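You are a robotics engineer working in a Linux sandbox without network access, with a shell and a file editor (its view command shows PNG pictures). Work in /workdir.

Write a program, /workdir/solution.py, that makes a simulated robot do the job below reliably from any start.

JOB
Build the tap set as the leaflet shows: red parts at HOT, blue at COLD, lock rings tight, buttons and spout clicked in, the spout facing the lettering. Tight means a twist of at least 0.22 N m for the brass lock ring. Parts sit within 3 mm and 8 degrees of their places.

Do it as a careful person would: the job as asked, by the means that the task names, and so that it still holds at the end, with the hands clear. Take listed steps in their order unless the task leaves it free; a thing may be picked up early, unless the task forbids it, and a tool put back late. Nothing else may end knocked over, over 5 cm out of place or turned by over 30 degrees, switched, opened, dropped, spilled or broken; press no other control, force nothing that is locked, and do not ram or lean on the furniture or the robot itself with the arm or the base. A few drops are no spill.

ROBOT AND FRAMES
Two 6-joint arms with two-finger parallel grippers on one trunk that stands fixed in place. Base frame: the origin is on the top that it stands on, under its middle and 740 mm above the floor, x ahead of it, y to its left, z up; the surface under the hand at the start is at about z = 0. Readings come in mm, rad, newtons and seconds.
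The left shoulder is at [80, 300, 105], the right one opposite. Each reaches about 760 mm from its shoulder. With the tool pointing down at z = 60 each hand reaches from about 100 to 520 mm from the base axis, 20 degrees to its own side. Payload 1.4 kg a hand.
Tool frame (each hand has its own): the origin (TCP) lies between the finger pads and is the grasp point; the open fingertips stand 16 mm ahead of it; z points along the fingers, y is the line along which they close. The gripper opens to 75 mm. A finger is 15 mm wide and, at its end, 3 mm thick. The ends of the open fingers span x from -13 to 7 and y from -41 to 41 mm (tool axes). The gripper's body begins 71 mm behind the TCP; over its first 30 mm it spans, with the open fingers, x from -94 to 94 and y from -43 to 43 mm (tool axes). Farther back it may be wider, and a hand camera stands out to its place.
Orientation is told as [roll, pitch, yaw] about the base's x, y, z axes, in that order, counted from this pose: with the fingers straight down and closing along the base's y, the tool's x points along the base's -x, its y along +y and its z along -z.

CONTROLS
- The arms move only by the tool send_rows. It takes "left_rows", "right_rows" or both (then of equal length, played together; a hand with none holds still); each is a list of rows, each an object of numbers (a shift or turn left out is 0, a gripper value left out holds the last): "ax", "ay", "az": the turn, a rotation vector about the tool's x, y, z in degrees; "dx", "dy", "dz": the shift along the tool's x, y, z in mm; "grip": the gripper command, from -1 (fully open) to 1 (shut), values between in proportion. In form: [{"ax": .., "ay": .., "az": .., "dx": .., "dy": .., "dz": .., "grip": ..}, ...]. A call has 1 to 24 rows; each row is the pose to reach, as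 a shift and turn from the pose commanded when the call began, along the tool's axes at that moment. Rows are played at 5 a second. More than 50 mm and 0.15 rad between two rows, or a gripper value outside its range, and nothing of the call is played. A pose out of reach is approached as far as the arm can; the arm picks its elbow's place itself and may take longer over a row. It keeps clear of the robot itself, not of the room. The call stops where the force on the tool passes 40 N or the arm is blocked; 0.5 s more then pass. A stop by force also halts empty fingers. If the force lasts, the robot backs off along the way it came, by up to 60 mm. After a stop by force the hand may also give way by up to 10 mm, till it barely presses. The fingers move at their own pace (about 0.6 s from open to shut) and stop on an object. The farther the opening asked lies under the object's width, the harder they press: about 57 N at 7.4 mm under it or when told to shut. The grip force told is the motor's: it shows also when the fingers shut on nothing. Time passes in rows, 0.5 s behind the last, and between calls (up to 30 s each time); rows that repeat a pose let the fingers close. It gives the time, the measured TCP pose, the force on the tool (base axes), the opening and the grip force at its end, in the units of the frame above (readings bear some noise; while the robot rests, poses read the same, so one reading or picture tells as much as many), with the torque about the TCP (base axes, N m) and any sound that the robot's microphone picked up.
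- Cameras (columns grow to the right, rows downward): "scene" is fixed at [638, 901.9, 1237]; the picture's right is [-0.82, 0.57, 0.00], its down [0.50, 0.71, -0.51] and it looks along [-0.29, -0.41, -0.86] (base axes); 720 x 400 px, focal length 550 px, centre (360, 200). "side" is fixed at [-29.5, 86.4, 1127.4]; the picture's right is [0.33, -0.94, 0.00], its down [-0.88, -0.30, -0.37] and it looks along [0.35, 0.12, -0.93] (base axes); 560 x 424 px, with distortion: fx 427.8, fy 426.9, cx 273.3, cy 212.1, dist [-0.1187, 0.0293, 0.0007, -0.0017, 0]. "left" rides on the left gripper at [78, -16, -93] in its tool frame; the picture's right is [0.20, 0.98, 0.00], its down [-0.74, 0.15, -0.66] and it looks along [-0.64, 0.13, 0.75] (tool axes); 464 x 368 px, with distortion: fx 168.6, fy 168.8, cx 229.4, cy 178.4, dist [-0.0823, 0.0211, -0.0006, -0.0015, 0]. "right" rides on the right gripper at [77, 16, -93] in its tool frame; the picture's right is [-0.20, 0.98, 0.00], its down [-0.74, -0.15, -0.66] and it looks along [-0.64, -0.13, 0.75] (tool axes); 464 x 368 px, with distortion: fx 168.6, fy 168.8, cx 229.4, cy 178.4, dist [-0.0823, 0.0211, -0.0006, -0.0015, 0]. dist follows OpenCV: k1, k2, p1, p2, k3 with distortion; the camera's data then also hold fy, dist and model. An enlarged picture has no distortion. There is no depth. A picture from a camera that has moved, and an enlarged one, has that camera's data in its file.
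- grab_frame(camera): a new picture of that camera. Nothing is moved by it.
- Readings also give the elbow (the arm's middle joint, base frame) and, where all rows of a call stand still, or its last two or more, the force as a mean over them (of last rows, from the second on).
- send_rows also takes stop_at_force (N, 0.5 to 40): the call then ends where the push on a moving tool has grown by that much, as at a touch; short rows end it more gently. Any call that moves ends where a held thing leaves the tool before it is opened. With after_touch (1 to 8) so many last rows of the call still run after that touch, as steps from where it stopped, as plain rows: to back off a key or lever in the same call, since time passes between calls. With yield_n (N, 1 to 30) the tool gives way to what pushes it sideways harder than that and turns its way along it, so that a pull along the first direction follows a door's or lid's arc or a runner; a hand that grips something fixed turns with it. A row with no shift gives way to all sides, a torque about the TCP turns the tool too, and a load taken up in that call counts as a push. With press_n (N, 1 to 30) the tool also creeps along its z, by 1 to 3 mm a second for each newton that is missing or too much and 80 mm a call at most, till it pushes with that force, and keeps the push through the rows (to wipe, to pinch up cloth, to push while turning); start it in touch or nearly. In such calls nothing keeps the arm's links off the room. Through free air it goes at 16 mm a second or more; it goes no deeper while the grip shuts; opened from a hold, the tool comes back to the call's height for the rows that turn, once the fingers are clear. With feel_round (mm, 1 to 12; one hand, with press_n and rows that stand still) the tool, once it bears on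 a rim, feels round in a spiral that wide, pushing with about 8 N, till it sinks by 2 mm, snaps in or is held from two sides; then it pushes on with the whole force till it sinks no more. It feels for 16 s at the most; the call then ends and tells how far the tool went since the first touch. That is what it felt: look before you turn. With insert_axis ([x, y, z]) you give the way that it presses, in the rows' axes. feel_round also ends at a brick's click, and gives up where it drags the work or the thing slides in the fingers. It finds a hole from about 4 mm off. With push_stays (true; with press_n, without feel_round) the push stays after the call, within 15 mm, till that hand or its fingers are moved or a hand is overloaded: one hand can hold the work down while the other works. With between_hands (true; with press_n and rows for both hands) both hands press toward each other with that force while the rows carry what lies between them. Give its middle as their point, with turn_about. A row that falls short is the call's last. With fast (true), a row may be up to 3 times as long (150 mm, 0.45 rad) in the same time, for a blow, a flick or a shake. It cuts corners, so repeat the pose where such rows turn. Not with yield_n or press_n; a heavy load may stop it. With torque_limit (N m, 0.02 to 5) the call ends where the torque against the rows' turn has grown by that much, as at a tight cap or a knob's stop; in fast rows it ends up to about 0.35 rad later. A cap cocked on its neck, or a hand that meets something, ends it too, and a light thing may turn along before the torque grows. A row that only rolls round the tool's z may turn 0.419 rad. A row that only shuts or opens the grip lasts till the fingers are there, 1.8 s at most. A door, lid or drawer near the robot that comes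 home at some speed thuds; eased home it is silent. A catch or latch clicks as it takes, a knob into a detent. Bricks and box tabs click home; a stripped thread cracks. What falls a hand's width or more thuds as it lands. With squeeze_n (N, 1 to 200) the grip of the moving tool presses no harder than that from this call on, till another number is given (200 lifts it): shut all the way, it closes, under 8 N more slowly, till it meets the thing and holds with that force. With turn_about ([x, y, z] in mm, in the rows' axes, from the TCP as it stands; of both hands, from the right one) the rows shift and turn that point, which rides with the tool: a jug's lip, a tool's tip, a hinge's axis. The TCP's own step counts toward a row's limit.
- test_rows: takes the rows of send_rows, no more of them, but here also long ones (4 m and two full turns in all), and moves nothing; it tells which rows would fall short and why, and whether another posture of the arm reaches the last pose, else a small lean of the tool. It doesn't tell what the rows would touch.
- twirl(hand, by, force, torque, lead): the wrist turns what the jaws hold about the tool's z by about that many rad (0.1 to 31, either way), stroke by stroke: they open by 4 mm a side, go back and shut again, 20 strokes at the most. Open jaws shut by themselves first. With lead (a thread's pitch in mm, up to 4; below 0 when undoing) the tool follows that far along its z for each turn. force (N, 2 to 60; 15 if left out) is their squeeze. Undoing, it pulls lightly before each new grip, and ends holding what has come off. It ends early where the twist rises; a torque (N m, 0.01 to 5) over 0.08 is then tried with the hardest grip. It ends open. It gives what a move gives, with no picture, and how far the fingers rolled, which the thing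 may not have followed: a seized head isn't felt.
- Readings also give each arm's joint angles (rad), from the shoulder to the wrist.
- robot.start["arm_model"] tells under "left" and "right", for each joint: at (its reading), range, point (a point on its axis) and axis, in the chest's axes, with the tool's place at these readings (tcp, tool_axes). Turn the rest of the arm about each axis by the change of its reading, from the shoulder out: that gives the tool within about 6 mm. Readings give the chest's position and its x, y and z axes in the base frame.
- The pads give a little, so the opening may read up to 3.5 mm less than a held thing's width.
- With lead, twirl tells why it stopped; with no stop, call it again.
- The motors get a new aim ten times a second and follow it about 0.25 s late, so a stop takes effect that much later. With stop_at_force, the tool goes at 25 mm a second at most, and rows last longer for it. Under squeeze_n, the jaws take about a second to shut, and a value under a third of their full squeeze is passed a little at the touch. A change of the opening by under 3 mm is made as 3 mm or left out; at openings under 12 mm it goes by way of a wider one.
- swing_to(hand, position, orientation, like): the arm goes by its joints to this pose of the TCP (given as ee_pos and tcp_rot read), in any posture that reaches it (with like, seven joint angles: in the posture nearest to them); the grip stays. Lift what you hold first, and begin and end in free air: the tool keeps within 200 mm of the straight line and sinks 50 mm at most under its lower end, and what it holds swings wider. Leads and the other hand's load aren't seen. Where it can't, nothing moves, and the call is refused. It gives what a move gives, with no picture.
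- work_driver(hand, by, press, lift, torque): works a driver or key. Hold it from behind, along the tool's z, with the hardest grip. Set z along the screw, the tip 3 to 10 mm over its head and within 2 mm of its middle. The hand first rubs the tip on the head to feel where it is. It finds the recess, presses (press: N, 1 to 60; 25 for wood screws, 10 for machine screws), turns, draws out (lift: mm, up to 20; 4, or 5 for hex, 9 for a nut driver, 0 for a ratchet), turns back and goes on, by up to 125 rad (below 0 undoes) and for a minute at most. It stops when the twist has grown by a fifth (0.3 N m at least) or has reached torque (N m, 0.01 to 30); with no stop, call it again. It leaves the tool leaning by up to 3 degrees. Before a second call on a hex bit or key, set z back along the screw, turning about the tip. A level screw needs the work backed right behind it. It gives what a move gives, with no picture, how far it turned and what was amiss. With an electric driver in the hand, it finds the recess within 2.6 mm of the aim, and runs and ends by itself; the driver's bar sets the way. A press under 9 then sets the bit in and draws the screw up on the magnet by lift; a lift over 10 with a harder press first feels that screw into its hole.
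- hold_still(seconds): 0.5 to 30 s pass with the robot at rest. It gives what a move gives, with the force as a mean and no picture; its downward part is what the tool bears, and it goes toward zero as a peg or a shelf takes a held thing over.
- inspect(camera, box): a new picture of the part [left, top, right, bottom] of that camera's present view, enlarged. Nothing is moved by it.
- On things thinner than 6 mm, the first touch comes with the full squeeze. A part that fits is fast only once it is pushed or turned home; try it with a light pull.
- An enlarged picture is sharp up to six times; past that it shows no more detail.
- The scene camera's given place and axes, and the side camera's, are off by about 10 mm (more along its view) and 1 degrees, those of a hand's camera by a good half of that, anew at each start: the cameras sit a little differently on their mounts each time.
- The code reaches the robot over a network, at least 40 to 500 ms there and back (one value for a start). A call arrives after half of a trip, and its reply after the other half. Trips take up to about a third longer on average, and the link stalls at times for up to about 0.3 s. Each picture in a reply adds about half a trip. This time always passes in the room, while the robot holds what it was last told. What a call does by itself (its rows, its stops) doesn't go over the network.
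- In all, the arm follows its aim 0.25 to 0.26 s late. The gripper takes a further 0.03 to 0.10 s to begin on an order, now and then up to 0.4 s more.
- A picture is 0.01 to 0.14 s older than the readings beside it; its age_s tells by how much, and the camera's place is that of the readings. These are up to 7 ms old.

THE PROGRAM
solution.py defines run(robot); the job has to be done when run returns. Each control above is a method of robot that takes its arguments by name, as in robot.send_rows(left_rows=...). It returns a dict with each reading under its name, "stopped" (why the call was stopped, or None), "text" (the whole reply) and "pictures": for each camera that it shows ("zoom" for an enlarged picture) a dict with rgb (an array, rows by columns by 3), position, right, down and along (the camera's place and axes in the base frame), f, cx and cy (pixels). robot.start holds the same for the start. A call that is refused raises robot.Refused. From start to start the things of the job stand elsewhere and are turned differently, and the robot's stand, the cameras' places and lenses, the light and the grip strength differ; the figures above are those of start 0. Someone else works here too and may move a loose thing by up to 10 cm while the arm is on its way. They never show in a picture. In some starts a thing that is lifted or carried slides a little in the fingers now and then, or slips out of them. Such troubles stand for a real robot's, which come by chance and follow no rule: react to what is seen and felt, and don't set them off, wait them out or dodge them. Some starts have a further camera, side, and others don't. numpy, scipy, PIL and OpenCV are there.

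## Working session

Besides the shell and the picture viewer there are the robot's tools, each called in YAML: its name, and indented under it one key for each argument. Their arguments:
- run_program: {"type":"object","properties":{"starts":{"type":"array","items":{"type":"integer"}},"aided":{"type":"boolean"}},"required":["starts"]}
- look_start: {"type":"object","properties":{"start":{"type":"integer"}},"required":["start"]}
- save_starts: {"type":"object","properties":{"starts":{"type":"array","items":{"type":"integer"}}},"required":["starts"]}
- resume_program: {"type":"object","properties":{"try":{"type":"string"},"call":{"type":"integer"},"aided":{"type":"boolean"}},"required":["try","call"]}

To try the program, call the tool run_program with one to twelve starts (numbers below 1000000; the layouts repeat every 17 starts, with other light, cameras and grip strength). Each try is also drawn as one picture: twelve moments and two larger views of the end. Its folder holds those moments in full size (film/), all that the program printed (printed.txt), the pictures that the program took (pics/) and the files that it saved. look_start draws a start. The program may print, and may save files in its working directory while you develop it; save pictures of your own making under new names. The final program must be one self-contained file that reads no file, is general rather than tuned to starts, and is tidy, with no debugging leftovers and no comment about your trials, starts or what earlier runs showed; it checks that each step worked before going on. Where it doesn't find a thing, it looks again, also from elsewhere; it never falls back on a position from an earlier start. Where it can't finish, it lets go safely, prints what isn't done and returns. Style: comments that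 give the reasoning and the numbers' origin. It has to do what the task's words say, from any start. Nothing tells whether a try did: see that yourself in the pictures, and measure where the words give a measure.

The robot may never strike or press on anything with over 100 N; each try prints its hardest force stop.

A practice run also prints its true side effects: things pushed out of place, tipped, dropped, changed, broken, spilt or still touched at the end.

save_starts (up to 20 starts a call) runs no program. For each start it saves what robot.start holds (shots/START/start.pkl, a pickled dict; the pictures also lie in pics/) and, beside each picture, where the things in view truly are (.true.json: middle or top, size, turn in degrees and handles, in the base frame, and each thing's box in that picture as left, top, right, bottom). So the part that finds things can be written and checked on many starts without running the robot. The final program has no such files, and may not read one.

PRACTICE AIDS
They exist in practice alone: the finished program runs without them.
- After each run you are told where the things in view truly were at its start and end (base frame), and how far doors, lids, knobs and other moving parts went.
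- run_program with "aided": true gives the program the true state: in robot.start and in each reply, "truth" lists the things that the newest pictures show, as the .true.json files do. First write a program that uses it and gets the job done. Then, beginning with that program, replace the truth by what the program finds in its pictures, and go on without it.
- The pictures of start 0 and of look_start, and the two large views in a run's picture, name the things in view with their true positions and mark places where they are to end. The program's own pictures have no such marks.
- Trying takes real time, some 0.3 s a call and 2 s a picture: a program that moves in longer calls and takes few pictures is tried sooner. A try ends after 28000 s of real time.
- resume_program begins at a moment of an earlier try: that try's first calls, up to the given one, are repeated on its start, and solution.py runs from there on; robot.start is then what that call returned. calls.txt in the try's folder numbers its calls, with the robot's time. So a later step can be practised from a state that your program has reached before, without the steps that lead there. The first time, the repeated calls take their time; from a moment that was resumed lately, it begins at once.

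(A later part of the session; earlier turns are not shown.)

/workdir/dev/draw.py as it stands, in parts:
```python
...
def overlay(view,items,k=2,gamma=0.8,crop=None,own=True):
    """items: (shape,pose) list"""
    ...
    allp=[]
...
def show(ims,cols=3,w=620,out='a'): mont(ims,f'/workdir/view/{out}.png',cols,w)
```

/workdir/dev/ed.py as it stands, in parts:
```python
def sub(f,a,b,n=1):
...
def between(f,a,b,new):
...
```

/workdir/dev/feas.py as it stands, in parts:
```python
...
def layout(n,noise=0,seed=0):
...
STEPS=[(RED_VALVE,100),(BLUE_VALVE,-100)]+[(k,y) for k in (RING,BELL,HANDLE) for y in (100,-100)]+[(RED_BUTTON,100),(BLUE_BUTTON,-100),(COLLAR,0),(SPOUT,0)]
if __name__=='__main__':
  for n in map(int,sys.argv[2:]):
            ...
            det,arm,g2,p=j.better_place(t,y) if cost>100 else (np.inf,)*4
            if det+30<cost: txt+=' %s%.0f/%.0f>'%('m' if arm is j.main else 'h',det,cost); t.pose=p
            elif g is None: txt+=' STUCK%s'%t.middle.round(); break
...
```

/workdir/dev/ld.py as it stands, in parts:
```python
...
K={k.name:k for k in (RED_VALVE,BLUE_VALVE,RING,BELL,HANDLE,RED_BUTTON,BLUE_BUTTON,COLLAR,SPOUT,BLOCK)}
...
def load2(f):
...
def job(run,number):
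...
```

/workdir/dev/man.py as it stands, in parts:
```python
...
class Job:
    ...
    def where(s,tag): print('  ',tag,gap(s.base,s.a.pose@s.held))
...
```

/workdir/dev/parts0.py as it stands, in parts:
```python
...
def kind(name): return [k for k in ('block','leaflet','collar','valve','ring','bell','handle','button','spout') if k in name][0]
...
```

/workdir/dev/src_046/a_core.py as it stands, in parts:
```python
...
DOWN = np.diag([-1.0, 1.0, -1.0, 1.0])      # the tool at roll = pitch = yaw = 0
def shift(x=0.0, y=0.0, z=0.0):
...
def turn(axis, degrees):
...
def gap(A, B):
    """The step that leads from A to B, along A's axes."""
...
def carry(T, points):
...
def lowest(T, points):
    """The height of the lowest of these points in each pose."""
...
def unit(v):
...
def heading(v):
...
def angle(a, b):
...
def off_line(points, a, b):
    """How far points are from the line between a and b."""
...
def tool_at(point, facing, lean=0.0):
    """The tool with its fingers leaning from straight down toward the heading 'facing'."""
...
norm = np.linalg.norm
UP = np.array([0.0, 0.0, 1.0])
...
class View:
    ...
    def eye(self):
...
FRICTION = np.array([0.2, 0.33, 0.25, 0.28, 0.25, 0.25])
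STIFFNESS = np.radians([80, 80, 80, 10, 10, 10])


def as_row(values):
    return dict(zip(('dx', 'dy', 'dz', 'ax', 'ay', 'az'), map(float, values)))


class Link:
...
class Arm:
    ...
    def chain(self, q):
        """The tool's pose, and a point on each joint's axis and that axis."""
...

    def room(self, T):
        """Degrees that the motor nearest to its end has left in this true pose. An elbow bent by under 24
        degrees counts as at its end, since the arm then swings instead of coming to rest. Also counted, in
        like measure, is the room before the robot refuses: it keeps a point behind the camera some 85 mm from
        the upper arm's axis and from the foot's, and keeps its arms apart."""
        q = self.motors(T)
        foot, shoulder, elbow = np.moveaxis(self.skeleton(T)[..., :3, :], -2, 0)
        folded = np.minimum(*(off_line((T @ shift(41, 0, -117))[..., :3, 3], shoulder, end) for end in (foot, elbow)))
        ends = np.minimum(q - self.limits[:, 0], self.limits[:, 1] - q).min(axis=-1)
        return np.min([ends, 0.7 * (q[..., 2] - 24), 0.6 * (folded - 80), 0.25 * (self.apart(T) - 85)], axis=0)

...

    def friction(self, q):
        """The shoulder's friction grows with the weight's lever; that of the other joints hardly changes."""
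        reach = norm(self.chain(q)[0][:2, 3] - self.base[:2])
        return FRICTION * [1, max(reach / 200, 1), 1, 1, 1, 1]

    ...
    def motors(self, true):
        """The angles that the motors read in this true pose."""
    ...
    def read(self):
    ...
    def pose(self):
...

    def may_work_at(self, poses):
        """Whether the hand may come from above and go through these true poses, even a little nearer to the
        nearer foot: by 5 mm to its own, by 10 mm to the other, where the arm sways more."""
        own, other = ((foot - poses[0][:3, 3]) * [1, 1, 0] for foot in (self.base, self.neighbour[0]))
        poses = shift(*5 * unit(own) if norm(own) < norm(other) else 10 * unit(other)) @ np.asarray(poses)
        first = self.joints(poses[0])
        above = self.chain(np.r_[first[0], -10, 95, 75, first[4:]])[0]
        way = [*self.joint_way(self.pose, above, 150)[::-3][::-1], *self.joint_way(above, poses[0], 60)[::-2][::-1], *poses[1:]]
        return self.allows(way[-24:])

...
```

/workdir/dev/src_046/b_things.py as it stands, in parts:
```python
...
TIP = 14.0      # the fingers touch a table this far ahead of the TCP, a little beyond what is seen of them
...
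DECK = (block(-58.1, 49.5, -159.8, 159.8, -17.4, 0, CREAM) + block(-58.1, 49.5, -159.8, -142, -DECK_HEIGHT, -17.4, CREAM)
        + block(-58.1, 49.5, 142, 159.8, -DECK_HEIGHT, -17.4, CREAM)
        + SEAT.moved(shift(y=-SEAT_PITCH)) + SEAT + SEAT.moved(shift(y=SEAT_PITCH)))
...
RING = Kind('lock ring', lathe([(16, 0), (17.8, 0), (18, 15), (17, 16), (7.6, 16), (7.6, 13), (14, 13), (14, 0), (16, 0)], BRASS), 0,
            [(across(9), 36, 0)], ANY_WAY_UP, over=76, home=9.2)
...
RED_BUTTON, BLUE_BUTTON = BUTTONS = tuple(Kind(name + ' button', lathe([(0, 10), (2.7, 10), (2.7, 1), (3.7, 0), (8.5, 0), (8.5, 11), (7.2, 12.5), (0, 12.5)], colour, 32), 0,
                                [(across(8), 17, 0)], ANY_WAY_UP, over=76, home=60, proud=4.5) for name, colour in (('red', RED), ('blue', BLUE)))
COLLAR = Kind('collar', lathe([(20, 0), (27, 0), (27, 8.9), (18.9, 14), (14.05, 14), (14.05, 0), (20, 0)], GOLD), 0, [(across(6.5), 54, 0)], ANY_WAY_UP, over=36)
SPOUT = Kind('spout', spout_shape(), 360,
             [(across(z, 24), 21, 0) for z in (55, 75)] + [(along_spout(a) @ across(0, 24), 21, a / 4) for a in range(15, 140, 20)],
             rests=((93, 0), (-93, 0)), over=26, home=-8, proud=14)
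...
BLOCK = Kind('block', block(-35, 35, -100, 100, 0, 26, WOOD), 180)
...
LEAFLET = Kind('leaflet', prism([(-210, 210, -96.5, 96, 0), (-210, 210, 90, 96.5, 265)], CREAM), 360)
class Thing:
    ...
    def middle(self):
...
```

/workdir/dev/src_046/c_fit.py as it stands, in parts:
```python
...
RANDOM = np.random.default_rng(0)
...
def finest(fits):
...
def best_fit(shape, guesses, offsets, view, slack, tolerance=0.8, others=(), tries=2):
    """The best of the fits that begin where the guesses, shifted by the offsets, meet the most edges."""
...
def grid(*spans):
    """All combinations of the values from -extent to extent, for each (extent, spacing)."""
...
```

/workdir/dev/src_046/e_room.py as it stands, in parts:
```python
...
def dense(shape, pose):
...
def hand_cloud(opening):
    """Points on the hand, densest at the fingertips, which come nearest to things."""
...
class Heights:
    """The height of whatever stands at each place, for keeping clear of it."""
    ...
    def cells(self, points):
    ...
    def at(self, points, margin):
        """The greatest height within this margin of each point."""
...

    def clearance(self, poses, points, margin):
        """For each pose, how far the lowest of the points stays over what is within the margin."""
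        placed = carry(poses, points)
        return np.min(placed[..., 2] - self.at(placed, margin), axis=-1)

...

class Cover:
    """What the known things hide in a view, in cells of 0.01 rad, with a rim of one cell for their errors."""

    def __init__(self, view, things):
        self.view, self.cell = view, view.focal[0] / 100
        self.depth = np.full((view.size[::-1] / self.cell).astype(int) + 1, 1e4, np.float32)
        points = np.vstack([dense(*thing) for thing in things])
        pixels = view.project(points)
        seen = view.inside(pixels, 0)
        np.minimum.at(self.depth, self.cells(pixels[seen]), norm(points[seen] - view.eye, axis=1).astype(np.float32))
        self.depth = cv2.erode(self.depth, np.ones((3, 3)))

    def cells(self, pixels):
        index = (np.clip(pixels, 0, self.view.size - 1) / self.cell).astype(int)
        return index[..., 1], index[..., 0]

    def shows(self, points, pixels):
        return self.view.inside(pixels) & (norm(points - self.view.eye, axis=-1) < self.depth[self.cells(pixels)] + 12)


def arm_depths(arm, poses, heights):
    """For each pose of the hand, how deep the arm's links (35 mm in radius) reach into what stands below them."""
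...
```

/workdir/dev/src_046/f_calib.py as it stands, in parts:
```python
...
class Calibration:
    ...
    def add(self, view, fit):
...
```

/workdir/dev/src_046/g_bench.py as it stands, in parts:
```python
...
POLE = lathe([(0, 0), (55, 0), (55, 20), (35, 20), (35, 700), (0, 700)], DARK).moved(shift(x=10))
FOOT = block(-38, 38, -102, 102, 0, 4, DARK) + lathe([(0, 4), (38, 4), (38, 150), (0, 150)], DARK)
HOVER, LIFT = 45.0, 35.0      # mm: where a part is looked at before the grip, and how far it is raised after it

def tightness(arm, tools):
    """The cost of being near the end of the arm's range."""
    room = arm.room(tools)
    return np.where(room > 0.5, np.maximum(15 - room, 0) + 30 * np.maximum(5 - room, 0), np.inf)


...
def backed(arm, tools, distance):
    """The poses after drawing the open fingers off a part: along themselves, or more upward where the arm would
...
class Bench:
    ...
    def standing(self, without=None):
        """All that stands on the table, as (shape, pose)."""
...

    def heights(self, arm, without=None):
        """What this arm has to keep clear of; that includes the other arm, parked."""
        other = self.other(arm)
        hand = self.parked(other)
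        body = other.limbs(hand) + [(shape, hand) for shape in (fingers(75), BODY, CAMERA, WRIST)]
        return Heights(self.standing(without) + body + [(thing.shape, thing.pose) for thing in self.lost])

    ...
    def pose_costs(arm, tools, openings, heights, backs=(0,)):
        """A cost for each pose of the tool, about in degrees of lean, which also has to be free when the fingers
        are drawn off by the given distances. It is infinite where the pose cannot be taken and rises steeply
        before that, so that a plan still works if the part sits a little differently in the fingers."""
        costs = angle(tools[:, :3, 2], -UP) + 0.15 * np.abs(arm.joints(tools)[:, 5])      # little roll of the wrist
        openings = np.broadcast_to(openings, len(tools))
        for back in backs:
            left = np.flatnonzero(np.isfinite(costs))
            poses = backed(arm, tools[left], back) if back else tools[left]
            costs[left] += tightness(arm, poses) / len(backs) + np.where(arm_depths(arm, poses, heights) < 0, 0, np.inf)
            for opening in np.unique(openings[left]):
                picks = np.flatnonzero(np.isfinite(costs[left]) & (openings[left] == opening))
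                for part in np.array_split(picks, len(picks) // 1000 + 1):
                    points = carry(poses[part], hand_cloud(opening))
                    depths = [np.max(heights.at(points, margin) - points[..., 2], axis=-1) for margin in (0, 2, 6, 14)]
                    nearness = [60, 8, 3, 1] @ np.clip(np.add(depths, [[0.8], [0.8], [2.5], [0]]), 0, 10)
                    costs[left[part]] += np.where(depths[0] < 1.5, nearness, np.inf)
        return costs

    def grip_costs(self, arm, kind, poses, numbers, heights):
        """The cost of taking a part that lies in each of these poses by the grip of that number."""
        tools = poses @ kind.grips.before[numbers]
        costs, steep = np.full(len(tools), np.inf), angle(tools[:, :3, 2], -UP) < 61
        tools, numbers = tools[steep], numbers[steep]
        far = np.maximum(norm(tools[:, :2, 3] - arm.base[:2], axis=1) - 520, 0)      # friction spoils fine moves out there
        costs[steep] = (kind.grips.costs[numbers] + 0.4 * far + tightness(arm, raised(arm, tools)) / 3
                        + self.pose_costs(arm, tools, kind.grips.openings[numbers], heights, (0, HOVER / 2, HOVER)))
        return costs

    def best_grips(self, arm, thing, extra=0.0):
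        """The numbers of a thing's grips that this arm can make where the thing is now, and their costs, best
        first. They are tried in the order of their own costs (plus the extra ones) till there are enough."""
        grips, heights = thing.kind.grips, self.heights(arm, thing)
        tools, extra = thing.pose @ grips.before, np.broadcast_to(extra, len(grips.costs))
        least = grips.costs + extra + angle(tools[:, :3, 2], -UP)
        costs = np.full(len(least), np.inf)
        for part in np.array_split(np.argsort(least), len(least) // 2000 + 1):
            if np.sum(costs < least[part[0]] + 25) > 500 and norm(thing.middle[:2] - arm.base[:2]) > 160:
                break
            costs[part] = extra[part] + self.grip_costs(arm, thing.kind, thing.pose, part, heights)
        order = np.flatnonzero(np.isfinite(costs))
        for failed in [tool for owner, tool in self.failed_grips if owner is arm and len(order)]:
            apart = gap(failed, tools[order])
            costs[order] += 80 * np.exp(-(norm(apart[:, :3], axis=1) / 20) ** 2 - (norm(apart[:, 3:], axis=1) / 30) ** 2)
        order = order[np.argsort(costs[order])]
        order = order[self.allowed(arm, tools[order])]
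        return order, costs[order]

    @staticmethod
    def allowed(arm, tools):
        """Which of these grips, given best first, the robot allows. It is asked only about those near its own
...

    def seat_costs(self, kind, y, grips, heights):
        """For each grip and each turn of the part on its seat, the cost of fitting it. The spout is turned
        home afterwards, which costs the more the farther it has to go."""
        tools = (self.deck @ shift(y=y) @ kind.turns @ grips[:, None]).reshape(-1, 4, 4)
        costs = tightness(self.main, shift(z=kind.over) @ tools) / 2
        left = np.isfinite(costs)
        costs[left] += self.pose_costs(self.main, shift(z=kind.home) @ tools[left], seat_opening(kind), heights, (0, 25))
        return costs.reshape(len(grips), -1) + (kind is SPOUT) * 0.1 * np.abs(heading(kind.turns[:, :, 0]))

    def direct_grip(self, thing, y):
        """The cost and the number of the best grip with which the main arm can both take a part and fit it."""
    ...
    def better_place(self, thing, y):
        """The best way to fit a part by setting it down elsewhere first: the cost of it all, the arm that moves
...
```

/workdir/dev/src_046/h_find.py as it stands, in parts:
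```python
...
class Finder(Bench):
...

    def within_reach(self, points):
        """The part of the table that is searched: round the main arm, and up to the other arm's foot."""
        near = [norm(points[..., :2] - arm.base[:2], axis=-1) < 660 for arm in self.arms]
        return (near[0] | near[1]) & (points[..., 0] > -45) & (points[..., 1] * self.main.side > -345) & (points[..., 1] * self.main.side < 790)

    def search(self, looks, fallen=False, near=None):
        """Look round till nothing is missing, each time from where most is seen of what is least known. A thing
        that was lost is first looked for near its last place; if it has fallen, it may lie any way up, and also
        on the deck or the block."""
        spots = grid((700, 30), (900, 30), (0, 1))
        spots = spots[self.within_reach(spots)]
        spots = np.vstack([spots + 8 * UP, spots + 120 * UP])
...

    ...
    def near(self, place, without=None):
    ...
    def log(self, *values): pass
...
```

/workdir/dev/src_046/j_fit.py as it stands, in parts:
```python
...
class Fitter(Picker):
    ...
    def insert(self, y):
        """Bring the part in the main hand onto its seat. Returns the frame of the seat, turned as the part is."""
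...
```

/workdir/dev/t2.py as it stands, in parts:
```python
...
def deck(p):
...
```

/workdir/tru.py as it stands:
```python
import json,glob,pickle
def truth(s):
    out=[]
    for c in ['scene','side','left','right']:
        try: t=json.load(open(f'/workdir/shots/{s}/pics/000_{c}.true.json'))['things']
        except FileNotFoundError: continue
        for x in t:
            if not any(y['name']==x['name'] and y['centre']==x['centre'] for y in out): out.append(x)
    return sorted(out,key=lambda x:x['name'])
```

```bash
cd /workdir; python3 - <<'EOF'
import sys; sys.path.insert(0,'dev')
from ed import *
sub('a_core.py','''STIFFNESS = np.radians([80, 80, 80, 10, 10, 10])
''','''STIFFNESS = np.radians([80, 80, 80, 10, 10, 10])
# Fitted, within 5 mm, to where test_rows says that the left hand would meet the robot's body: balls (x, y, z, radius)
# for the gripper and for a finger, which stay 40 mm from the upper arm's axis and from a rod along the foot's plate.
GRIPPER_BALLS = np.array([(91, -23, -129, 19), (73, -17, -111, 25), (-76, 0, -96, 55), (-7, 36, -83, 19), (-13, -13, -82, 36)])
FINGER_BALLS = np.array([(1, 1, 3, 15), (0, 10, -38, 19), (-1, 19, -66, 18), (-52, -5, -61, 41)])
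PLATE_ROD = np.array([(0, -67, 37), (0, 67, 37)])
''')
between('a_core.py','    def room(self, T):','    def friction(','''    def room(self, T, opening=40.0):
        """Degrees that the motor nearest to its end has left in this true pose. An elbow bent by under 24
        degrees counts as at its end, since the arm then swings instead of coming to rest. Also counted, in
        like measure, is the room before the robot refuses to come nearer to itself."""
        q = self.motors(T)
        ends = np.minimum(q - self.limits[:, 0], self.limits[:, 1] - q).min(axis=-1)
        return np.min([ends, 0.7 * (q[..., 2] - 24), 0.6 * (self.spare(q, opening) + 2), 0.25 * (self.apart(T) - 85)], axis=0)

    def spare(self, q, opening):
        """How much nearer the robot would let the hand come to either foot and upper arm."""
        tool, joints, _ = self.chain(q)
        finger = FINGER_BALLS + [0, opening / 2, 0, 0]
        balls = np.vstack([GRIPPER_BALLS * [1, self.side, 1, 1], finger, finger * [1, -1, 1, 1]])
        rods = [(joints[..., 1:2, :], joints[..., 2:3, :]), self.neighbour[1:3], PLATE_ROD + self.base * [1, 1, 0], PLATE_ROD + self.neighbour[0]]
        points = carry(tool, balls[:, :3])
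        return np.min([off_line(points, *rod) - balls[:, 3] for rod in rods], axis=(0, -1)) - 40

    def apart(self, T):
        """How far the hand stays from the axes of the other arm's forearm and hand. As test_rows tells, the robot
        wants 90 to 130 mm."""
        points = carry(T, [(-60, 0, -90), (78, 0, -93), (0, 0, -40), self.wrist])
        return np.min([off_line(points, a, b) + [0, 0, 20, -25] for a, b in zip(self.neighbour[2:-1], self.neighbour[3:])], axis=(0, -1))

''')
sub('g_bench.py','''def tightness(arm, tools):
    """The cost of being near the end of the arm's range."""
    room = arm.room(tools)''','''def tightness(arm, tools, opening=40.0):
    """The cost of being near the end of the arm's range."""
    room = arm.room(tools, opening)''')
between('g_bench.py','        for back in backs:','    def grip_costs','''        for back, opening in itertools.product(backs, np.unique(openings)):
            left = np.flatnonzero(np.isfinite(costs) & (openings == opening))
            for part in np.array_split(left, len(left) // 1000 + 1):
                poses = backed(arm, tools[part], back) if back else tools[part]
                costs[part] += tightness(arm, poses, opening) / len(backs) + np.where(arm_depths(arm, poses, heights) < 0, 0, np.inf)
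                fine = np.isfinite(costs[part])
                points = carry(poses[fine], hand_cloud(opening))
                depths = [np.max(heights.at(points, margin) - points[..., 2], axis=-1) for margin in (0, 2, 6, 14)]
                nearness = [60, 8, 3, 1] @ np.clip(np.add(depths, [[0.8], [0.8], [2.5], [0]]), 0, 10)
                costs[part[fine]] += np.where(depths[0] < 1.5, nearness, np.inf)
        return costs

''')
between('g_bench.py','        order = order[self.allowed(','    def seat_costs','''        return order, costs[order]

''')
EOF
python3 dev/build.py; grep -n "skeleton\|\.neighbour" src/*.py | cut -c1-140; cd dev; (time python3 feas.py 0 0 15 3 11 2>&1) | cut -c1-330 &
python3 feas.py 0 10 13 14 16 9| cut -c1-330; wait
```

```text
src/a_core.py:253:        self.neighbour = self.skeleton(self.read) * [1, -1, 1]      # the other arm's, as it waits
src/a_core.py:288:    def skeleton(self, T):
src/a_core.py:307:        rods = [(joints[..., 1:2, :], joints[..., 2:3, :]), self.neighbour[1:3], PLATE_ROD + self.base * [1, 1, 0], PLATE_
src/a_core.py:315:        return np.min([off_line(points, a, b) + [0, 0, 20, -25] for a, b in zip(self.neighbour[2:-1], self.neighbour[3:])]
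src/a_core.py:412:        own, other = ((foot - poses[0][:3, 3]) * [1, 1, 0] for foot in (self.base, self.neighbour[0]))
src/g_bench.py:52:            self.other(arm).neighbour = arm.skeleton(self.parked(arm))
0 [288. 199.] red va: 7|blue v: 12|lock r: 20|lock r: 32|bell c: 195|bell c: 25|cross : 10|cross : 86|red bu: 138|blue b: 39|collar: 139|spout: 109 33s
15 [ 240. -200.] red va: h73/inf> 24|blue v: 15|lock r: 86|lock r: h107/224> 26|bell c: 5|bell c: 4|cross : 91|cross : 9|red bu: 33|blue b: 223|collar: 63|spout: 26 26s
3 [341. 247.] red va: 64|blue v: 22|lock r: 33|lock r: 26|bell c: 16|bell c: 13|cross : 61|cross : h41/143> 18|red bu: 35|blue b: 47|collar: 21|spout: 112 18s
11 [ 339. -300.] red va: 101|blue v: 10|lock r: 33|lock r: 20|bell c: 47|bell c: 10|cross : 41|cross : 131|red bu: 40|blue b: 583|collar: 21|spout: 139 27s
10 [ 339. -198.] red va: h36/inf> 18|blue v: 60|lock r: h51/345> 30|lock r: h41/inf> 20|bell c: 48|bell c: 12|cross : 21|cross : 17|red bu: 61|blue b: 36|collar: 25|spout: 125 34s
13 [ 340. -199.] red va: 18|blue v: h23/167> 6|lock r: h50/102> 30|lock r: h100/303> 20|bell c: 18|bell c: 8|cross : 20|cross : 10|red bu: 72|blue b: 39|collar: h63/inf> 21|spout: h166/inf> 87 40s
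14 [ 338. -199.] red va: 86|blue v: h36/104> 5|lock r: h51/inf> 29|lock r: h52/inf> 24|bell c: 52|bell c: 14|cross : 24|cross : 6|red bu: 39|blue b: 38|collar: h56/400> 21|spout: 84 33s
16 [ 340. -198.] red va: h150/inf> 20|blue v: 17|lock r: h53/260> 29|lock r: 87|bell c: 77|bell c: 7|cross : 19|cross : 7|red bu: 42|blue b: 42|collar: h45/inf> 20|spout: 162 23s
9 [ 340. -200.] red va: 29|blue v: 54|lock r: h55/114> 30|lock r: 35|bell c: 17|bell c: 21|cross : 49|cross : 7|red bu: 41|blue b: 47|collar: 21|spout: 59 13s
real	1m44.855s
user	1m43.051s
sys	0m1.421s
```

```bash
cd /workdir/dev; cat > stats.py <<'EOF'
from feas import *
from scipy.spatial import cKDTree
rows=[]
for n in range(17):
    j=layout(n)
    for t in j.things:
        if t.kind in (LEAFLET,): continue
        P=dense(t.shape,t.pose)[::5,:2]; tr=cKDTree(P)
        d=lambda s,p: tr.query(dense(s,p)[::7,:2])[0].min()
        rows.append((t.kind.name,n,d(DECK,j.deck),min(d(FOOT,shift(60,y)) for y in (300,-300)),d(POLE,np.eye(4)),min(d(o.shape,o.pose) for o in j.things if o is not t and o.kind is not LEAFLET),min(d(o.shape,o.pose) for o in j.things if o.kind is LEAFLET),norm(t.middle[:2]-j.main.base[:2]),min(norm(t.middle[:2]-a.base[:2]) for a in j.arms)))
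for k,name in enumerate(['deck','foot','pole','other','leaflet']):
    print(name,[(r[0][:8],r[1],round(r[2+k])) for r in sorted(rows,key=lambda r:r[2+k])[:14]])
print('far',[(r[0][:8],r[1],round(r[8])) for r in sorted(rows,key=lambda r:-r[8])[:10]])
print('near',[(r[0][:8],r[1],round(r[8])) for r in sorted(rows,key=lambda r:r[8])[:14]])
EOF
python3 stats.py
```

```text
deck [('spout', 3, 0), ('blue val', 5, 0), ('bell cov', 2, 0), ('spout', 15, 0), ('bell cov', 9, 0), ('blue val', 10, 0), ('spout', 6, 2), ('red valv', 1, 2), ('red valv', 3, 3), ('red butt', 1, 4), ('blue val', 7, 4), ('blue but', 11, 5), ('bell cov', 3, 5), ('bell cov', 0, 6)]
foot [('blue val', 9, 0), ('bell cov', 7, 4), ('cross ha', 5, 6), ('red butt', 0, 12), ('lock rin', 13, 12), ('lock rin', 7, 20), ('cross ha', 11, 22), ('bell cov', 14, 22), ('red valv', 11, 23), ('lock rin', 15, 23), ('bell cov', 16, 31), ('blue val', 3, 38), ('red butt', 4, 39), ('bell cov', 10, 40)]
pole [('red valv', 7, 9), ('block', 15, 33), ('lock rin', 11, 38), ('red valv', 6, 53), ('blue val', 15, 55), ('collar', 9, 64), ('lock rin', 5, 69), ('red butt', 14, 81), ('collar', 12, 85), ('block', 2, 86), ('lock rin', 2, 92), ('collar', 4, 96), ('collar', 10, 102), ('blue but', 0, 102)]
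other [('spout', 14, 0), ('block', 14, 0), ('block', 15, 0), ('block', 10, 0), ('spout', 15, 0), ('block', 5, 0), ('spout', 9, 0), ('block', 9, 0), ('spout', 5, 0), ('block', 2, 0), ('spout', 2, 0), ('block', 11, 0), ('spout', 10, 0), ('spout', 7, 0)]
leaflet [('spout', 7, 4), ('spout', 14, 16), ('spout', 11, 32), ('cross ha', 4, 38), ('red valv', 0, 38), ('spout', 8, 42), ('block', 7, 43), ('bell cov', 9, 45), ('bell cov', 12, 49), ('collar', 14, 52), ('bell cov', 3, 54), ('spout', 0, 54), ('bell cov', 8, 56), ('bell cov', 2, 58)]
far [('cross ha', 11, 599), ('red valv', 16, 595), ('spout', 8, 582), ('collar', 0, 582), ('blue val', 2, 560), ('cross ha', 1, 547), ('cross ha', 4, 534), ('cross ha', 5, 533), ('bell cov', 11, 530), ('cross ha', 9, 516)]
near [('red butt', 0, 97), ('red valv', 11, 98), ('bell cov', 16, 102), ('bell cov', 14, 105), ('lock rin', 13, 108), ('bell cov', 10, 109), ('blue but', 9, 117), ('blue but', 15, 117), ('blue val', 3, 118), ('blue val', 9, 119), ('lock rin', 15, 122), ('red butt', 4, 127), ('blue but', 3, 128), ('lock rin', 7, 128)]
```

```bash
cd /workdir; cat > /tmp/p.py <<'EOF'
import sys; sys.path.insert(0,'/workdir/dev')
from ld import *
j,D,v=job('045_start17',158); k=K[D['name']]; g=D['guess']; ims=[]
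others=j.near(g[:3,3],[t for t in j.things if t.kind is k][0])
ims.append(overlay(v,[(k.shape,g)],k=2,crop=2)); ims.append(overlay(v,[(k.shape,D['pose'])],k=2,crop=2))
for z in (-12,-8,-4,0,4,8,12):
    f=best_fit(k.shape,[shift(z=z)@g],grid((14,1),(14,1),(0,1)),v,[3,3,3,1,1,5],others=others); print(z,f.quality.round(2),gap(g,f.pose),f.count)
    f=best_fit(k.shape,[shift(z=z)@g],grid((14,1),(14,1),(0,1)),v,[3,3,1,.3,.3,5],others=others); print('   ',f.quality.round(2),gap(g,f.pose))
    if z in(-4,4): ims.append(overlay(v,[(k.shape,f.pose)],k=2,crop=2))
print(v.eye-g[:3,3]); show(ims,4,330)
EOF
python3 /tmp/p.py
```

```text
-12 0.61 [-2.5  -0.08 10.89 -3.28 -5.58  0.3 ] 305
    0.74 [-0.93 -1.01  0.45  0.1   0.39 -1.69]
-8 0.61 [-2.55 -0.09 11.15 -3.44 -5.71  0.05] 310
    0.75 [-1.04 -0.95  1.04  0.1   0.35 -0.6 ]
-4 0.62 [-2.58 -0.03 11.36 -3.19 -5.82  0.29] 305
    0.75 [-1.14 -0.87  1.64  0.13  0.28  1.04]
0 0.62 [-2.62 -0.01 11.61 -3.32 -5.84  0.54] 307
    0.76 [-1.25 -0.82  2.23  0.08  0.26  0.72]
4 0.62 [-2.65  0.03 11.86 -3.24 -5.96  0.22] 306
    0.75 [-1.35 -0.76  2.82  0.07  0.21  0.86]
8 0.63 [-2.72 -0.04 12.09 -3.83 -5.77  0.36] 307
    0.75 [-1.45 -0.7   3.38  0.03  0.18  0.29]
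12 0.63 [-2.79 -0.03 12.39 -3.86 -5.83 -1.25] 307
    0.75 [-1.56 -0.65  3.98 -0.02  0.16 -2.04]
[-33.7   16.02 172.98]
```

View /workdir/view/a.png

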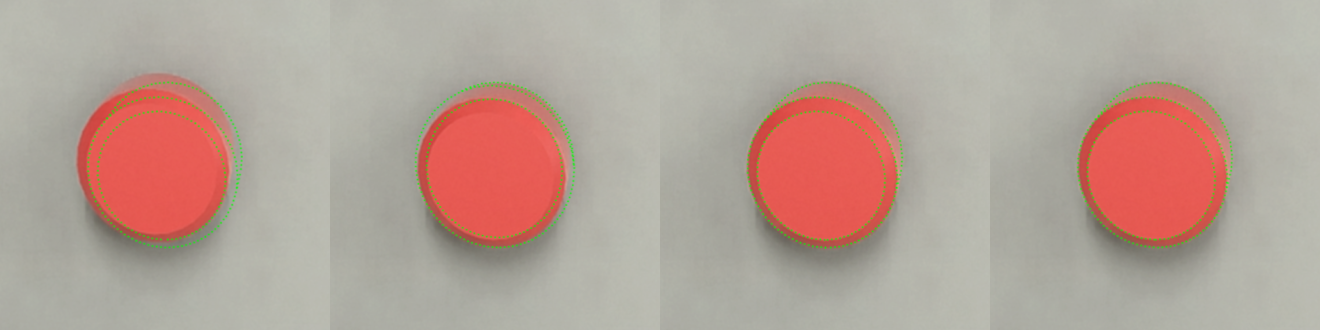

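```bash
cd /workdir; cat > /tmp/p.py <<'EOF'
import sys,re; sys.path.insert(0,'/workdir/dev')
from ld import *
res={}
for run in sys.argv[1:]:
  for l in open(f'/workdir/runs/{run}/log.txt'):
    m=re.search(r'#(\d+) seen (.*?) 0\.',l)
    if not m or m[2]=='spout': continue
    D,v=load2(f'/workdir/runs/{run}/{int(m[1]):03d}.pkl'); k=K[D['name']]; g=D['guess']
    if g[2,2]<0.99: continue
    others=[(s,p) for s,p in D['standing'] if norm(p-g)>1e-6 and norm(carry(p,s.middle)-g[:3,3])<s.radius+150]
    yaws={0:[0],90:np.arange(-40,45,10)}[k.period]; G=g@turn('z',yaws)
    f=finest(best_fit(k.shape,shift(z=z)@G,grid((14,1),(14,1),(0,1)),v,[3,3,1.5,.3,.3,5],others=others) for z in (0,-6,6))
    res.setdefault(k.name.split()[-1],[]).append((D['q'],f.quality,*gap(g,D['pose'])[2:3],*gap(g,f.pose)[2:3],norm(gap(f.pose,D['pose'])[:2]),int(m[1])))
for n,r in res.items():
    r=np.array(r); print(n,len(r),'dq',np.percentile(r[:,1]-r[:,0],[0,20,50,80,100]),'z old',r[:,2].mean().round(1),r[:,2].std().round(1),'new',r[:,3].mean().round(1),r[:,3].std().round(1),'xy',np.percentile(r[:,4],[50,90,100]))
EOF
python3 /tmp/p.py 045_start{6,28,26,21} & python3 /tmp/p.py 045_start{22,20,15,17} >/tmp/o2; wait; cat /tmp/o2
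```

```text
valve 10 dq [-0.01 -0.   -0.    0.    0.  ] z old 2.3 3.6 new 2.4 3.5 xy [0.06 0.11 0.14]
ring 10 dq [-0.01 -0.01 -0.   -0.    0.  ] z old 0.8 5.8 new 0.7 5.7 xy [0.18 0.32 0.65]
cover 9 dq [-0.02 -0.01 -0.    0.    0.  ] z old -2.8 3.3 new -2.8 3.2 xy [0.04 0.16 0.25]
handle 8 dq [-0. -0. -0. -0.  0.] z old 0.9 4.1 new 0.9 4.1 xy [0.08 0.22 0.28]
button 12 dq [-0.08 -0.    0.    0.    0.09] z old 1.8 1.1 new 2.1 0.8 xy [0.18 0.73 2.05]
collar 5 dq [-0. -0.  0.  0.  0.] z old 1.1 5.6 new 1.1 5.7 xy [0.04 0.08 0.11]
valve 9 dq [-0.  0.  0.  0.  0.] z old 0.2 1.9 new 0.3 2.0 xy [0.08 0.17 0.23]
ring 10 dq [-0.01 -0.01 -0.    0.    0.  ] z old -2.1 3.0 new -2.1 3.0 xy [0.08 0.26 0.29]
cover 8 dq [-0.01 -0.    0.    0.01  0.01] z old -3.1 3.4 new -2.8 3.4 xy [0.04 0.14 0.25]
handle 10 dq [-0.01 -0.01 -0.    0.    0.  ] z old 0.8 3.2 new 0.8 3.2 xy [0.14 0.92 6.57]
button 8 dq [-0.   -0.   -0.    0.    0.13] z old 3.4 3.3 new 2.4 0.5 xy [0.14 0.7  1.59]
collar 2 dq [-0. -0. -0. -0. -0.] z old -2.4 5.6 new -2.4 5.6 xy [0.05 0.07 0.08]
```

```bash
cd /workdir; python3 - <<'EOF'
import sys; sys.path.insert(0,'dev')
from ed import *
between('a_core.py','    def may_work_at(','        first = self.joints(poses[0])','''    def may_work_at(self, poses):
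        """Whether the hand, as wide open as it is, may come from above and go through these true poses. The robot
        does not tell of the last 3 mm that it leaves out, so it is asked about poses that much nearer to a foot."""
        inward = min(((foot - poses[0][:3, 3]) * [1, 1, 0] for foot in (self.base, self.neighbour[0])), key=norm)
        poses = shift(*3 * unit(inward)) @ np.asarray(poses)
''')
sub('e_room.py','''    def clearance(self, poses''','''    def distances(self, points):
        """How far each point is, along the table, from the nearest thing."""
        return self.CELL * cv2.distanceTransform((self.maps[0] == 0).astype(np.uint8), cv2.DIST_L2, 5)[self.cells(points)]

    def clearance(self, poses''')
sub('e_room.py','''class Cover:''','''class Undercut:
    """Heights for fingertips that may reach under the deck's plate, which begins 39 mm over the table."""

    def __init__(self, heights, things):
        self.high, self.low = heights, Heights(things, 37)

    def at(self, points, margin):
        return np.where(points[..., 2] < 33, self.low.at(points, margin), self.high.at(points, margin))


class Cover:''')
open('src/g_bench.py','a').write('''
    def slides(self, thing, radius, room):
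        """The ways in which a part can be slid over the table to where it is less hemmed in: for each the frame
        with x along it, its length, and a cost for what still hems the part in then."""
        directions, lengths = np.reshape(list(itertools.product(range(0, 360, 10), (15, 30, 45))), (-1, 2)).T
        frames = shift(*thing.middle[:2]) @ turn('z', directions)
        ways = (frames[:, None] @ shift(np.outer(lengths, np.linspace(0, 1, 6))))[..., :3, 3]
        from_foot = np.min([norm(ways[..., :2] - arm.base[:2], axis=-1) for arm in self.arms], axis=0)
        # A part is easily taken 40 mm from other things and 150 mm from an arm's foot.
        costs = 3 * np.maximum(40 + radius - room.high.distances(ways), 0) + 2 * np.maximum(150 - from_foot, 0)
        gaps = room.low.distances(ways) - radius
        good = (gaps.min(axis=1) >= min(gaps[0, 0], 4)) & (costs[:, -1] < costs[0, 0] - 15) & self.within_reach(ways[:, -1])
        return frames[good], lengths[good], costs[good, -1]

    def best_push(self, thing, count=12000):
        """The best way to slide a squat part out with a fingertip: the cost, the arm, the opening, the tool's
        pose behind the part, and the slide. It is pushed with one pad of the open hand, with the back of the shut
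        fingers, or with the narrow sides of both as with a fork. The hand may tilt any way that makes room."""
        points, best = dense(thing.shape, thing.pose), (np.inf,) * 5
        radius, height = norm((points - thing.middle)[:, :2], axis=1).max(), points[:, 2].max()
        room = Undercut(self.heights(self.main, thing), self.standing(thing))
        frames, lengths, rest = self.slides(thing, radius, room)
        if height > 45 or not len(frames):      # a taller part would topple, and one on the deck would fall
            return best
        # The opening, the place on the fingers that pushes, and the hand's heading from the push's.
        wide = {min(round(2 * radius + extra), 75) for extra in (12, 35, 60)}
        modes = [(round(radius), 7.5, 0, 180)] + [(max(w, 0), 0, side * w / 2, side * 90) for w in (-4, *wide) for side in (1, -1)]
        openings, x, y, facings = np.array(modes)[RANDOM.integers(len(modes), size=count)].T
        picks, (aside, ahead) = RANDOM.integers(len(frames), size=count), RANDOM.uniform([-35, -25], [35, 22], (count, 2)).T
        slack = 3 + height * np.tan(np.radians(np.maximum(ahead + 9 * (openings == 0), 0)))      # a finger's back slopes by 9 degrees
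        tools = frames[picks] @ shift(-radius - slack) @ turn('x', aside) @ turn('y', ahead) @ turn('z', facings) @ DOWN @ shift(-x, -y, 4 - TIP)
        raises = np.zeros(count)
        for opening in np.unique(openings):
            raises[openings == opening] = 1.5 - lowest(tools[openings == opening], hand_cloud(opening))
        tools, slides = shift(z=raises) @ tools, shift(*(frames[picks, :3, 0] * (lengths[picks] + slack)[:, None]).T)
        low = np.flatnonzero(raises < 8)      # pushed any higher, a button tips over
        for arm in self.arms:
            room.high = self.heights(arm, thing)
            costs = rest[picks[low]] + 0.7 * self.pose_costs(arm, tools[low], openings[low], room, (0, 9, HOVER / 2, HOVER))
            left = np.argsort(costs)[:300]
            costs, left = costs[left], low[left]
            for share, backs in ((0.5, (0,)), (1, (0, HOVER / 2, HOVER))):
                costs += 0.3 * self.pose_costs(arm, shift(*share * slides[left, :3, 3].T) @ tools[left], openings[left], room, backs)
            costs += self.penalties(arm, tools[left])
            if costs.min() < best[0]:
                k = left[costs.argmin()]
                best = costs.min(), arm, openings[k], tools[k], (slides[k], shift(*frames[picks[k], :3, 0] * lengths[picks[k]]))
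        return best
''')
between('g_bench.py','        for failed in [tool','    def seat_costs','''        costs[order] += self.penalties(arm, tools[order])
        order = order[np.argsort(costs[order])]
        return order, costs[order]

    def penalties(self, arm, tools):
        """What these poses of the tool cost more for being like those in which a grip has failed."""
        total = np.zeros(len(tools))
        for failed in [tool for owner, tool in self.failed_grips if owner is arm and len(tools)]:
            apart = gap(failed, tools)
            total += 80 * np.exp(-(norm(apart[:, :3], axis=1) / 20) ** 2 - (norm(apart[:, 3:], axis=1) / 30) ** 2)
        return total

''')
s=open('src/h_find.py').read(); i=s.index('    def within_reach'); k=s.index('    def search(self'); w=s[i:k]; open('src/h_find.py','w').write(s[:i]+s[k:])
sub('g_bench.py','    def heights(self',w+'    def heights(self')
EOF
python3 dev/build.py; cat > dev/dead.py <<'EOF'
from feas import *
def critical(n,kind,r):
    j=layout(n); j.things=[t for t in j.things if t.kind is LEAFLET]
    done=[s for s in STEPS[:[k for k,y in STEPS].index(kind)]]
    for k,y in done:
        t=Thing(k,j.deck@shift(y=y,z=k.home if k is not RING else 4.5)); t.fitted=True; j.things.append(t)
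    H=Heights(j.standing()); rad=kind.shape.high[0]
    while True:
        p=np.r_[r.uniform([-30,-600],[620,600]),0]; g=H.distances(p)-rad; rr=[norm(p[:2]-a.base[:2]) for a in j.arms]
        if min(rr)>95 and g>0 and j.within_reach(p) and (g<12 or min(rr)<118) and p[0]<j.deck[0,3]+90 and min(rr)<560: break
    t=Thing(kind,shift(*p)@turn('z',r.uniform(0,90))); j.things.append(t); return j,t,g
if __name__=='__main__':
  kind={k.name.split()[-1]:k for k in K.values()}[sys.argv[1]]
  for seed in range(int(sys.argv[2]),int(sys.argv[3])):
    r=np.random.default_rng(seed); n=[0,1,2,3,15][seed%5]; j,t,g=critical(n,kind,r); y=r.choice([-100,100])*(kind is not COLLAR); t0=time.time()
    txt='%d deck%s at%s gap %.0f r %.0f:'%(seed,j.deck[:2,3].round(),t.middle[:2].round(),g,min(norm(t.middle[:2]-a.base[:2]) for a in j.arms))
    for it in range(6):
        cost,gr=j.direct_grip(t,y); det,arm,g2,p=j.better_place(t,y) if cost>100 else (np.inf,)*4
        least=min(cost,det+50); push=j.best_push(t) if least>170 else (np.inf,)
        if push[0]<least: txt+=' push%s %.0f/%.0f op%d lean%.0f %s>'%('m' if push[1] is j.main else 'h',push[0],least,push[2],angle(push[3][:3,2],-UP),push[4][1][:2,3].round()); t.pose=push[4][1]@t.pose
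        elif det+50<cost: txt+=' %s%.0f/%.0f>'%('m' if arm is j.main else 'h',det,cost); t.pose=p
        elif gr is None: txt+=' STUCK'; break
        else: txt+=' %.0f'%cost+(' (push %.0f)'%push[0])*(least>170); break
    print(txt,'%.0fs'%(time.time()-t0),flush=True)
EOF
cd dev; export OMP_NUM_THREADS=1; python3 dead.py button 0 20 > /tmp/o1 2>&1 & python3 dead.py button 20 40 > /tmp/o2 2>&1; wait; cat /tmp/o1 /tmp/o2
```

```text
Traceback (most recent call last):
  File "/workdir/dev/dead.py", line 23, in <module>
    else: txt+=' %.0f'%cost+(' (push %.0f)'%push[0])*(least>170); break
                            ~~~~~~~~~~~~~~~~~~~~~~~~^^~~~~~~~~~~
TypeError: can't multiply sequence by non-int of type 'numpy.bool'
Traceback (most recent call last):
  File "/workdir/dev/dead.py", line 23, in <module>
    else: txt+=' %.0f'%cost+(' (push %.0f)'%push[0])*(least>170); break
                            ~~~~~~~~~~~~~~~~~~~~~~~~^^~~~~~~~~~~
TypeError: can't multiply sequence by non-int of type 'numpy.bool'
```

```bash
cd /workdir/dev; sed -i 's/\*(least>170); break/*int(least>170); break/' dead.py; export OMP_NUM_THREADS=1; python3 dead.py button 0 20 > /tmp/o1 2>&1 & python3 dead.py button 20 40 > /tmp/o2 2>&1; wait; cat /tmp/o1 /tmp/o2
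```

```text
0 deck[288. 199.] at[351.  65.] gap 6 r 374: 159 8s
1 deck[ 338. -200.] at[ 399. -305.] gap 4 r 339: STUCK 7s
2 deck[ 340. -296.] at[ 140. -242.] gap 36 r 99: 93 1s
3 deck[341. 247.] at[164. 290.] gap 56 r 104: 76 1s
4 deck[ 240. -200.] at[ -25. -257.] gap 40 r 95: 113 7s
5 deck[288. 199.] at[ 123. -216.] gap 16 r 105: h108/218> 30 8s
6 deck[ 338. -200.] at[-27. 231.] gap 42 r 111: h95/inf> 42 7s
7 deck[ 340. -296.] at[ 167. -266.] gap 62 r 112: 57 1s
8 deck[341. 247.] at[269. 263.] gap 6 r 212: pushm 149/209 op8 lean30 [-8. 44.]> 137 18s
9 deck[ 240. -200.] at[164. 289.] gap 58 r 105: h109/inf> 38 7s
10 deck[288. 199.] at[219. 179.] gap 2 r 200: 176 (push 183) 10s
11 deck[ 338. -200.] at[ 401. -270.] gap 6 r 342: pushm 176/200 op75 lean13 [15. 42.]> 35 10s
12 deck[ 340. -296.] at[ 406. -462.] gap 8 r 382: 98 2s
13 deck[341. 247.] at[266. 222.] gap 8 r 220: 113 9s
14 deck[ 240. -200.] at[  20. -416.] gap 6 r 123: 88 1s
15 deck[288. 199.] at[ 140. -232.] gap 32 r 104: h109/inf> 30 8s
16 deck[ 338. -200.] at[  31. -182.] gap 6 r 121: 100 1s
17 deck[ 340. -296.] at[ -19. -227.] gap 32 r 107: 75 1s
18 deck[341. 247.] at[174. 283.] gap 66 r 115: 56 2s
19 deck[ 240. -200.] at[  -5. -379.] gap 20 r 102: 103 7s
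20 deck[288. 199.] at[ 71. -42.] gap 9 r 259: pushh 72/174 op8 lean30 [ -8. -44.]> 43 10s
21 deck[ 338. -200.] at[ 114. -378.] gap 8 r 95: 142 7s
22 deck[ 340. -296.] at[ 28. 184.] gap 8 r 121: pushh 71/183 op29 lean21 [ 23. -39.]> 55 8s
23 deck[341. 247.] at[395. 424.] gap 10 r 357: 82 1s
24 deck[ 240. -200.] at[  -3. -201.] gap 18 r 117: 62 1s
25 deck[288. 199.] at[65. 50.] gap 11 r 250: 115 8s
26 deck[ 338. -200.] at[ 270. -129.] gap 2 r 271: pushh 165/193 op8 lean32 [-8. 44.]> 111 18s
27 deck[ 340. -296.] at[ -23. -361.] gap 36 r 103: 106 7s
28 deck[341. 247.] at[   3. -205.] gap 12 r 111: h107/188> 38 8s
29 deck[ 240. -200.] at[ 308. -282.] gap 10 r 248: 103 8s
30 deck[288. 199.] at[ 123. -216.] gap 16 r 105: h117/210> 29 8s
31 deck[ 338. -200.] at[   3. -388.] gap 12 r 105: 101 7s
32 deck[ 340. -296.] at[164. 299.] gap 60 r 104: h105/inf> 36 8s
33 deck[341. 247.] at[131. 366.] gap 24 r 97: 107 7s
34 deck[ 240. -200.] at[156. 265.] gap 50 r 102: h94/inf> 39 8s
35 deck[288. 199.] at[  4. 384.] gap 10 r 101: 111 7s
36 deck[ 338. -200.] at[ 121. -379.] gap 14 r 100: 95 1s
37 deck[ 340. -296.] at[154. 247.] gap 48 r 108: h99/inf> 36 8s
38 deck[341. 247.] at[112. 399.] gap 4 r 112: 93 1s
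39 deck[ 240. -200.] at[-11.  68.] gap 8 r 242: pushh 82/221 op8 lean17 [39. 22.]> 78 9s
```

```bash
cd /workdir/dev; cat > /tmp/p.py <<'EOF'
import sys; sys.path.insert(0,'/workdir/dev')
from dead import *
r=np.random.default_rng(1); j,t,g=critical(1,BLUE_BUTTON,r); print(t.middle,[(a.kind.name,a.middle.round()) for a in j.things if a.kind is LEAFLET])
room=Undercut(j.heights(j.main,t),j.standing(t)); f,l,c=j.slides(t,8.5,room); print(len(f),sorted(set(heading(f[:,:3,0]).round())),c.min())
for n in (12000,12000,60000,60000):
    t0=time.time(); p=j.best_push(t,n); print(p[0],p[2],time.time()-t0, p[1] and (j.main.joints(p[3]).round(),p[4][1][:2,3].round(),angle(p[3][:3,2],-UP)))
EOF
python3 /tmp/p.py
```

```text
[ 399.23 -305.34    6.25] [('leaflet', array([ 614., -326.,  132.]))]
49 [np.float64(-80.0), np.float64(-70.0), np.float64(-60.0), np.float64(-50.0), np.float64(-40.0), np.float64(-30.0), np.float64(-20.0), np.float64(-10.0), np.float64(0.0), np.float64(10.0), np.float64(20.0), np.float64(30.0), np.float64(40.0), np.float64(50.0), np.float64(60.0), np.float64(70.0), np.float64(80.0)] 0.0Traceback (most recent call last):
  File "/tmp/p.py", line 6, in <module>
    t0=time.time(); p=j.best_push(t,n); print(p[0],p[2],time.time()-t0, p[1] and (j.main.joints(p[3]).round(),p[4][1][:2,3].round(),angle(p[3][:3,2],-UP)))
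                                                                                  ~~~~~~~~~~~~~^^^^^^
  File "/workdir/dev/tap.py", line 274, in joints
    centre = T[..., :3, :3] @ self.wrist + T[..., :3, 3] - self.base
             ~^^^^^^^^^^^^^
TypeError: 'float' object is not subscriptable
```

```bash
cd /workdir/dev; cat > /tmp/p.py <<'EOF'
import sys; sys.path.insert(0,'/workdir/dev')
from dead import *
r=np.random.default_rng(1); j,t,g=critical(1,BLUE_BUTTON,r); a=j.main
room=Undercut(j.heights(j.main,t),j.standing(t))
for lean in (0,-10,-15,-20,-25,-30):
  for roll in (0,45,90):
    T=tool_at([399,-312,16],0,lean)@turn('z',roll); T=shift(z=1.5-lowest(T,hand_cloud(8)))@T; P=carry(T,hand_cloud(8)); d=room.at(P,0)-P[:,2]; d6=room.at(P,6)-P[:,2]
    print(lean,roll,a.joints(T).round(),a.room(T).round(),a.room(backed(a,T,HOVER)).round(),d.max().round(),hand_cloud(8)[d.argmax()].round(),d6.max().round(),j.pose_costs(a,T[None],8,room,(0,9,22,45)))
EOF
python3 /tmp/p.py
```

```text
0 0 [-2. 28. 81. 71. -0. -2.] 31.0 21.0 23.0 [ 60.  18. -78.] 30.0 [inf]
0 45 [-7. 26. 84. 70. -0. 38.] 32.0 22.0 23.0 [ 60. -36. -78.] 30.0 [inf]
0 90 [-9. 20. 93. 67. -0. 81.] 34.0 25.0 35.0 [ 16. -47. -64.] 37.0 [inf]
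-10 0 [-2. 38. 68. 84.  0. -2.] 18.0 7.0 11.0 [ 71.  18. -78.] 18.0 [inf]
-10 45 [-6. 35. 72. 83.  1. 39.] 19.0 9.0 11.0 [ 60. -36. -78.] 23.0 [inf]
-10 90 [-9. 29. 81. 80.  1. 81.] 21.0 11.0 25.0 [ 16. -47. -64.] 27.0 [inf]
-15 0 [-2. 43. 61. 91.  0. -2.] 11.0 -0.0 5.0 [ 71.  18. -78.] 11.0 [inf]
-15 45 [-6. 40. 65. 90.  2. 39.] 12.0 1.0 5.0 [ 60. -36. -78.] 21.0 [inf]
-15 90 [-8. 33. 75. 87.  2. 82.] 15.0 4.0 -2.0 [ 8.  6. 14.] 22.0 [105.04]
-20 0 [-2. 48. 54. 98.  1. -1.] 4.0 -5.0 -2.0 [-7.  4. 14.] 2.0 [inf]
-20 45 [-6. 45. 58. 96.  2. 40.] 5.0 -6.0 -2.0 [-7.  6. 14.] 20.0 [inf]
-20 90 [-8. 38. 68. 94.  3. 82.] 8.0 -3.0 -2.0 [-7.  6. 14.] 5.0 [inf]
-25 0 [ -2.  54.  47. 105.   1.  -1.] -3.0 -12.0 -2.0 [-7.  4. 14.] -2.0 [inf]
-25 45 [ -6.  50.  51. 103.   2.  40.] -2.0 -12.0 -2.0 [-7.  6. 14.] 23.0 [inf]
-25 90 [ -8.  43.  62. 100.   3.  83.] 2.0 -10.0 -1.0 [ 8.  6. 14.] -1.0 [inf]
-30 0 [ -1.  60.  39. 112.   1.  -1.] -10.0 -19.0 -2.0 [-7.  4. 14.] -2.0 [inf]
-30 45 [ -5.  56.  43. 110.   3.  40.] -9.0 -20.0 -2.0 [-7.  6. 14.] -2.0 [inf]
-30 90 [ -8.  48.  55. 107.   4.  83.] -5.0 -18.0 -1.0 [-7.  6. 14.] -1.0 [inf]
```

```bash
cd /workdir/dev; cat > /tmp/p.py <<'EOF'
import sys; sys.path.insert(0,'/workdir/dev')
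from feas import *
im=np.full((760,1300,3),255,np.uint8); P=lambda x,y:(int(650-y*0.9),int(680-x*0.9)); gaps=[]
col={'valve':(0,0,255),'ring':(0,140,200),'cover':(120,120,120),'handle':(0,200,200),'button':(255,0,0),'collar':(0,160,0),'spout':(200,0,200),'block':(60,90,140)}
for n in range(17):
    j=layout(n); s=-j.main.side; d=j.deck[:2,3]
    small=[t for t in j.things if t.kind not in (LEAFLET,SPOUT,BLOCK)]
    for t in j.things:
        if t.kind is LEAFLET: continue
        m=t.middle; cv2.circle(im,P(m[0]-d[0]+340,(m[1]-d[1])*s-200),int(min(t.shape.high[0],20)*0.45),col[t.kind.name.split()[-1]],-1)
    gaps+=[min(norm((a.middle-b.middle)[:2])-a.shape.high[0]-b.shape.high[0] for b in small if b is not a) for a in small]
cv2.rectangle(im,P(340-58,-360),P(389,-40),(0,0,0),1); cv2.imwrite('/workdir/view/a.png',im); print(np.sort(gaps)[:30:2].round())
EOF
python3 /tmp/p.py
```

```text
[28. 31. 32. 35. 36. 37. 37. 38. 41. 42. 44. 45. 45. 46. 47.]
```

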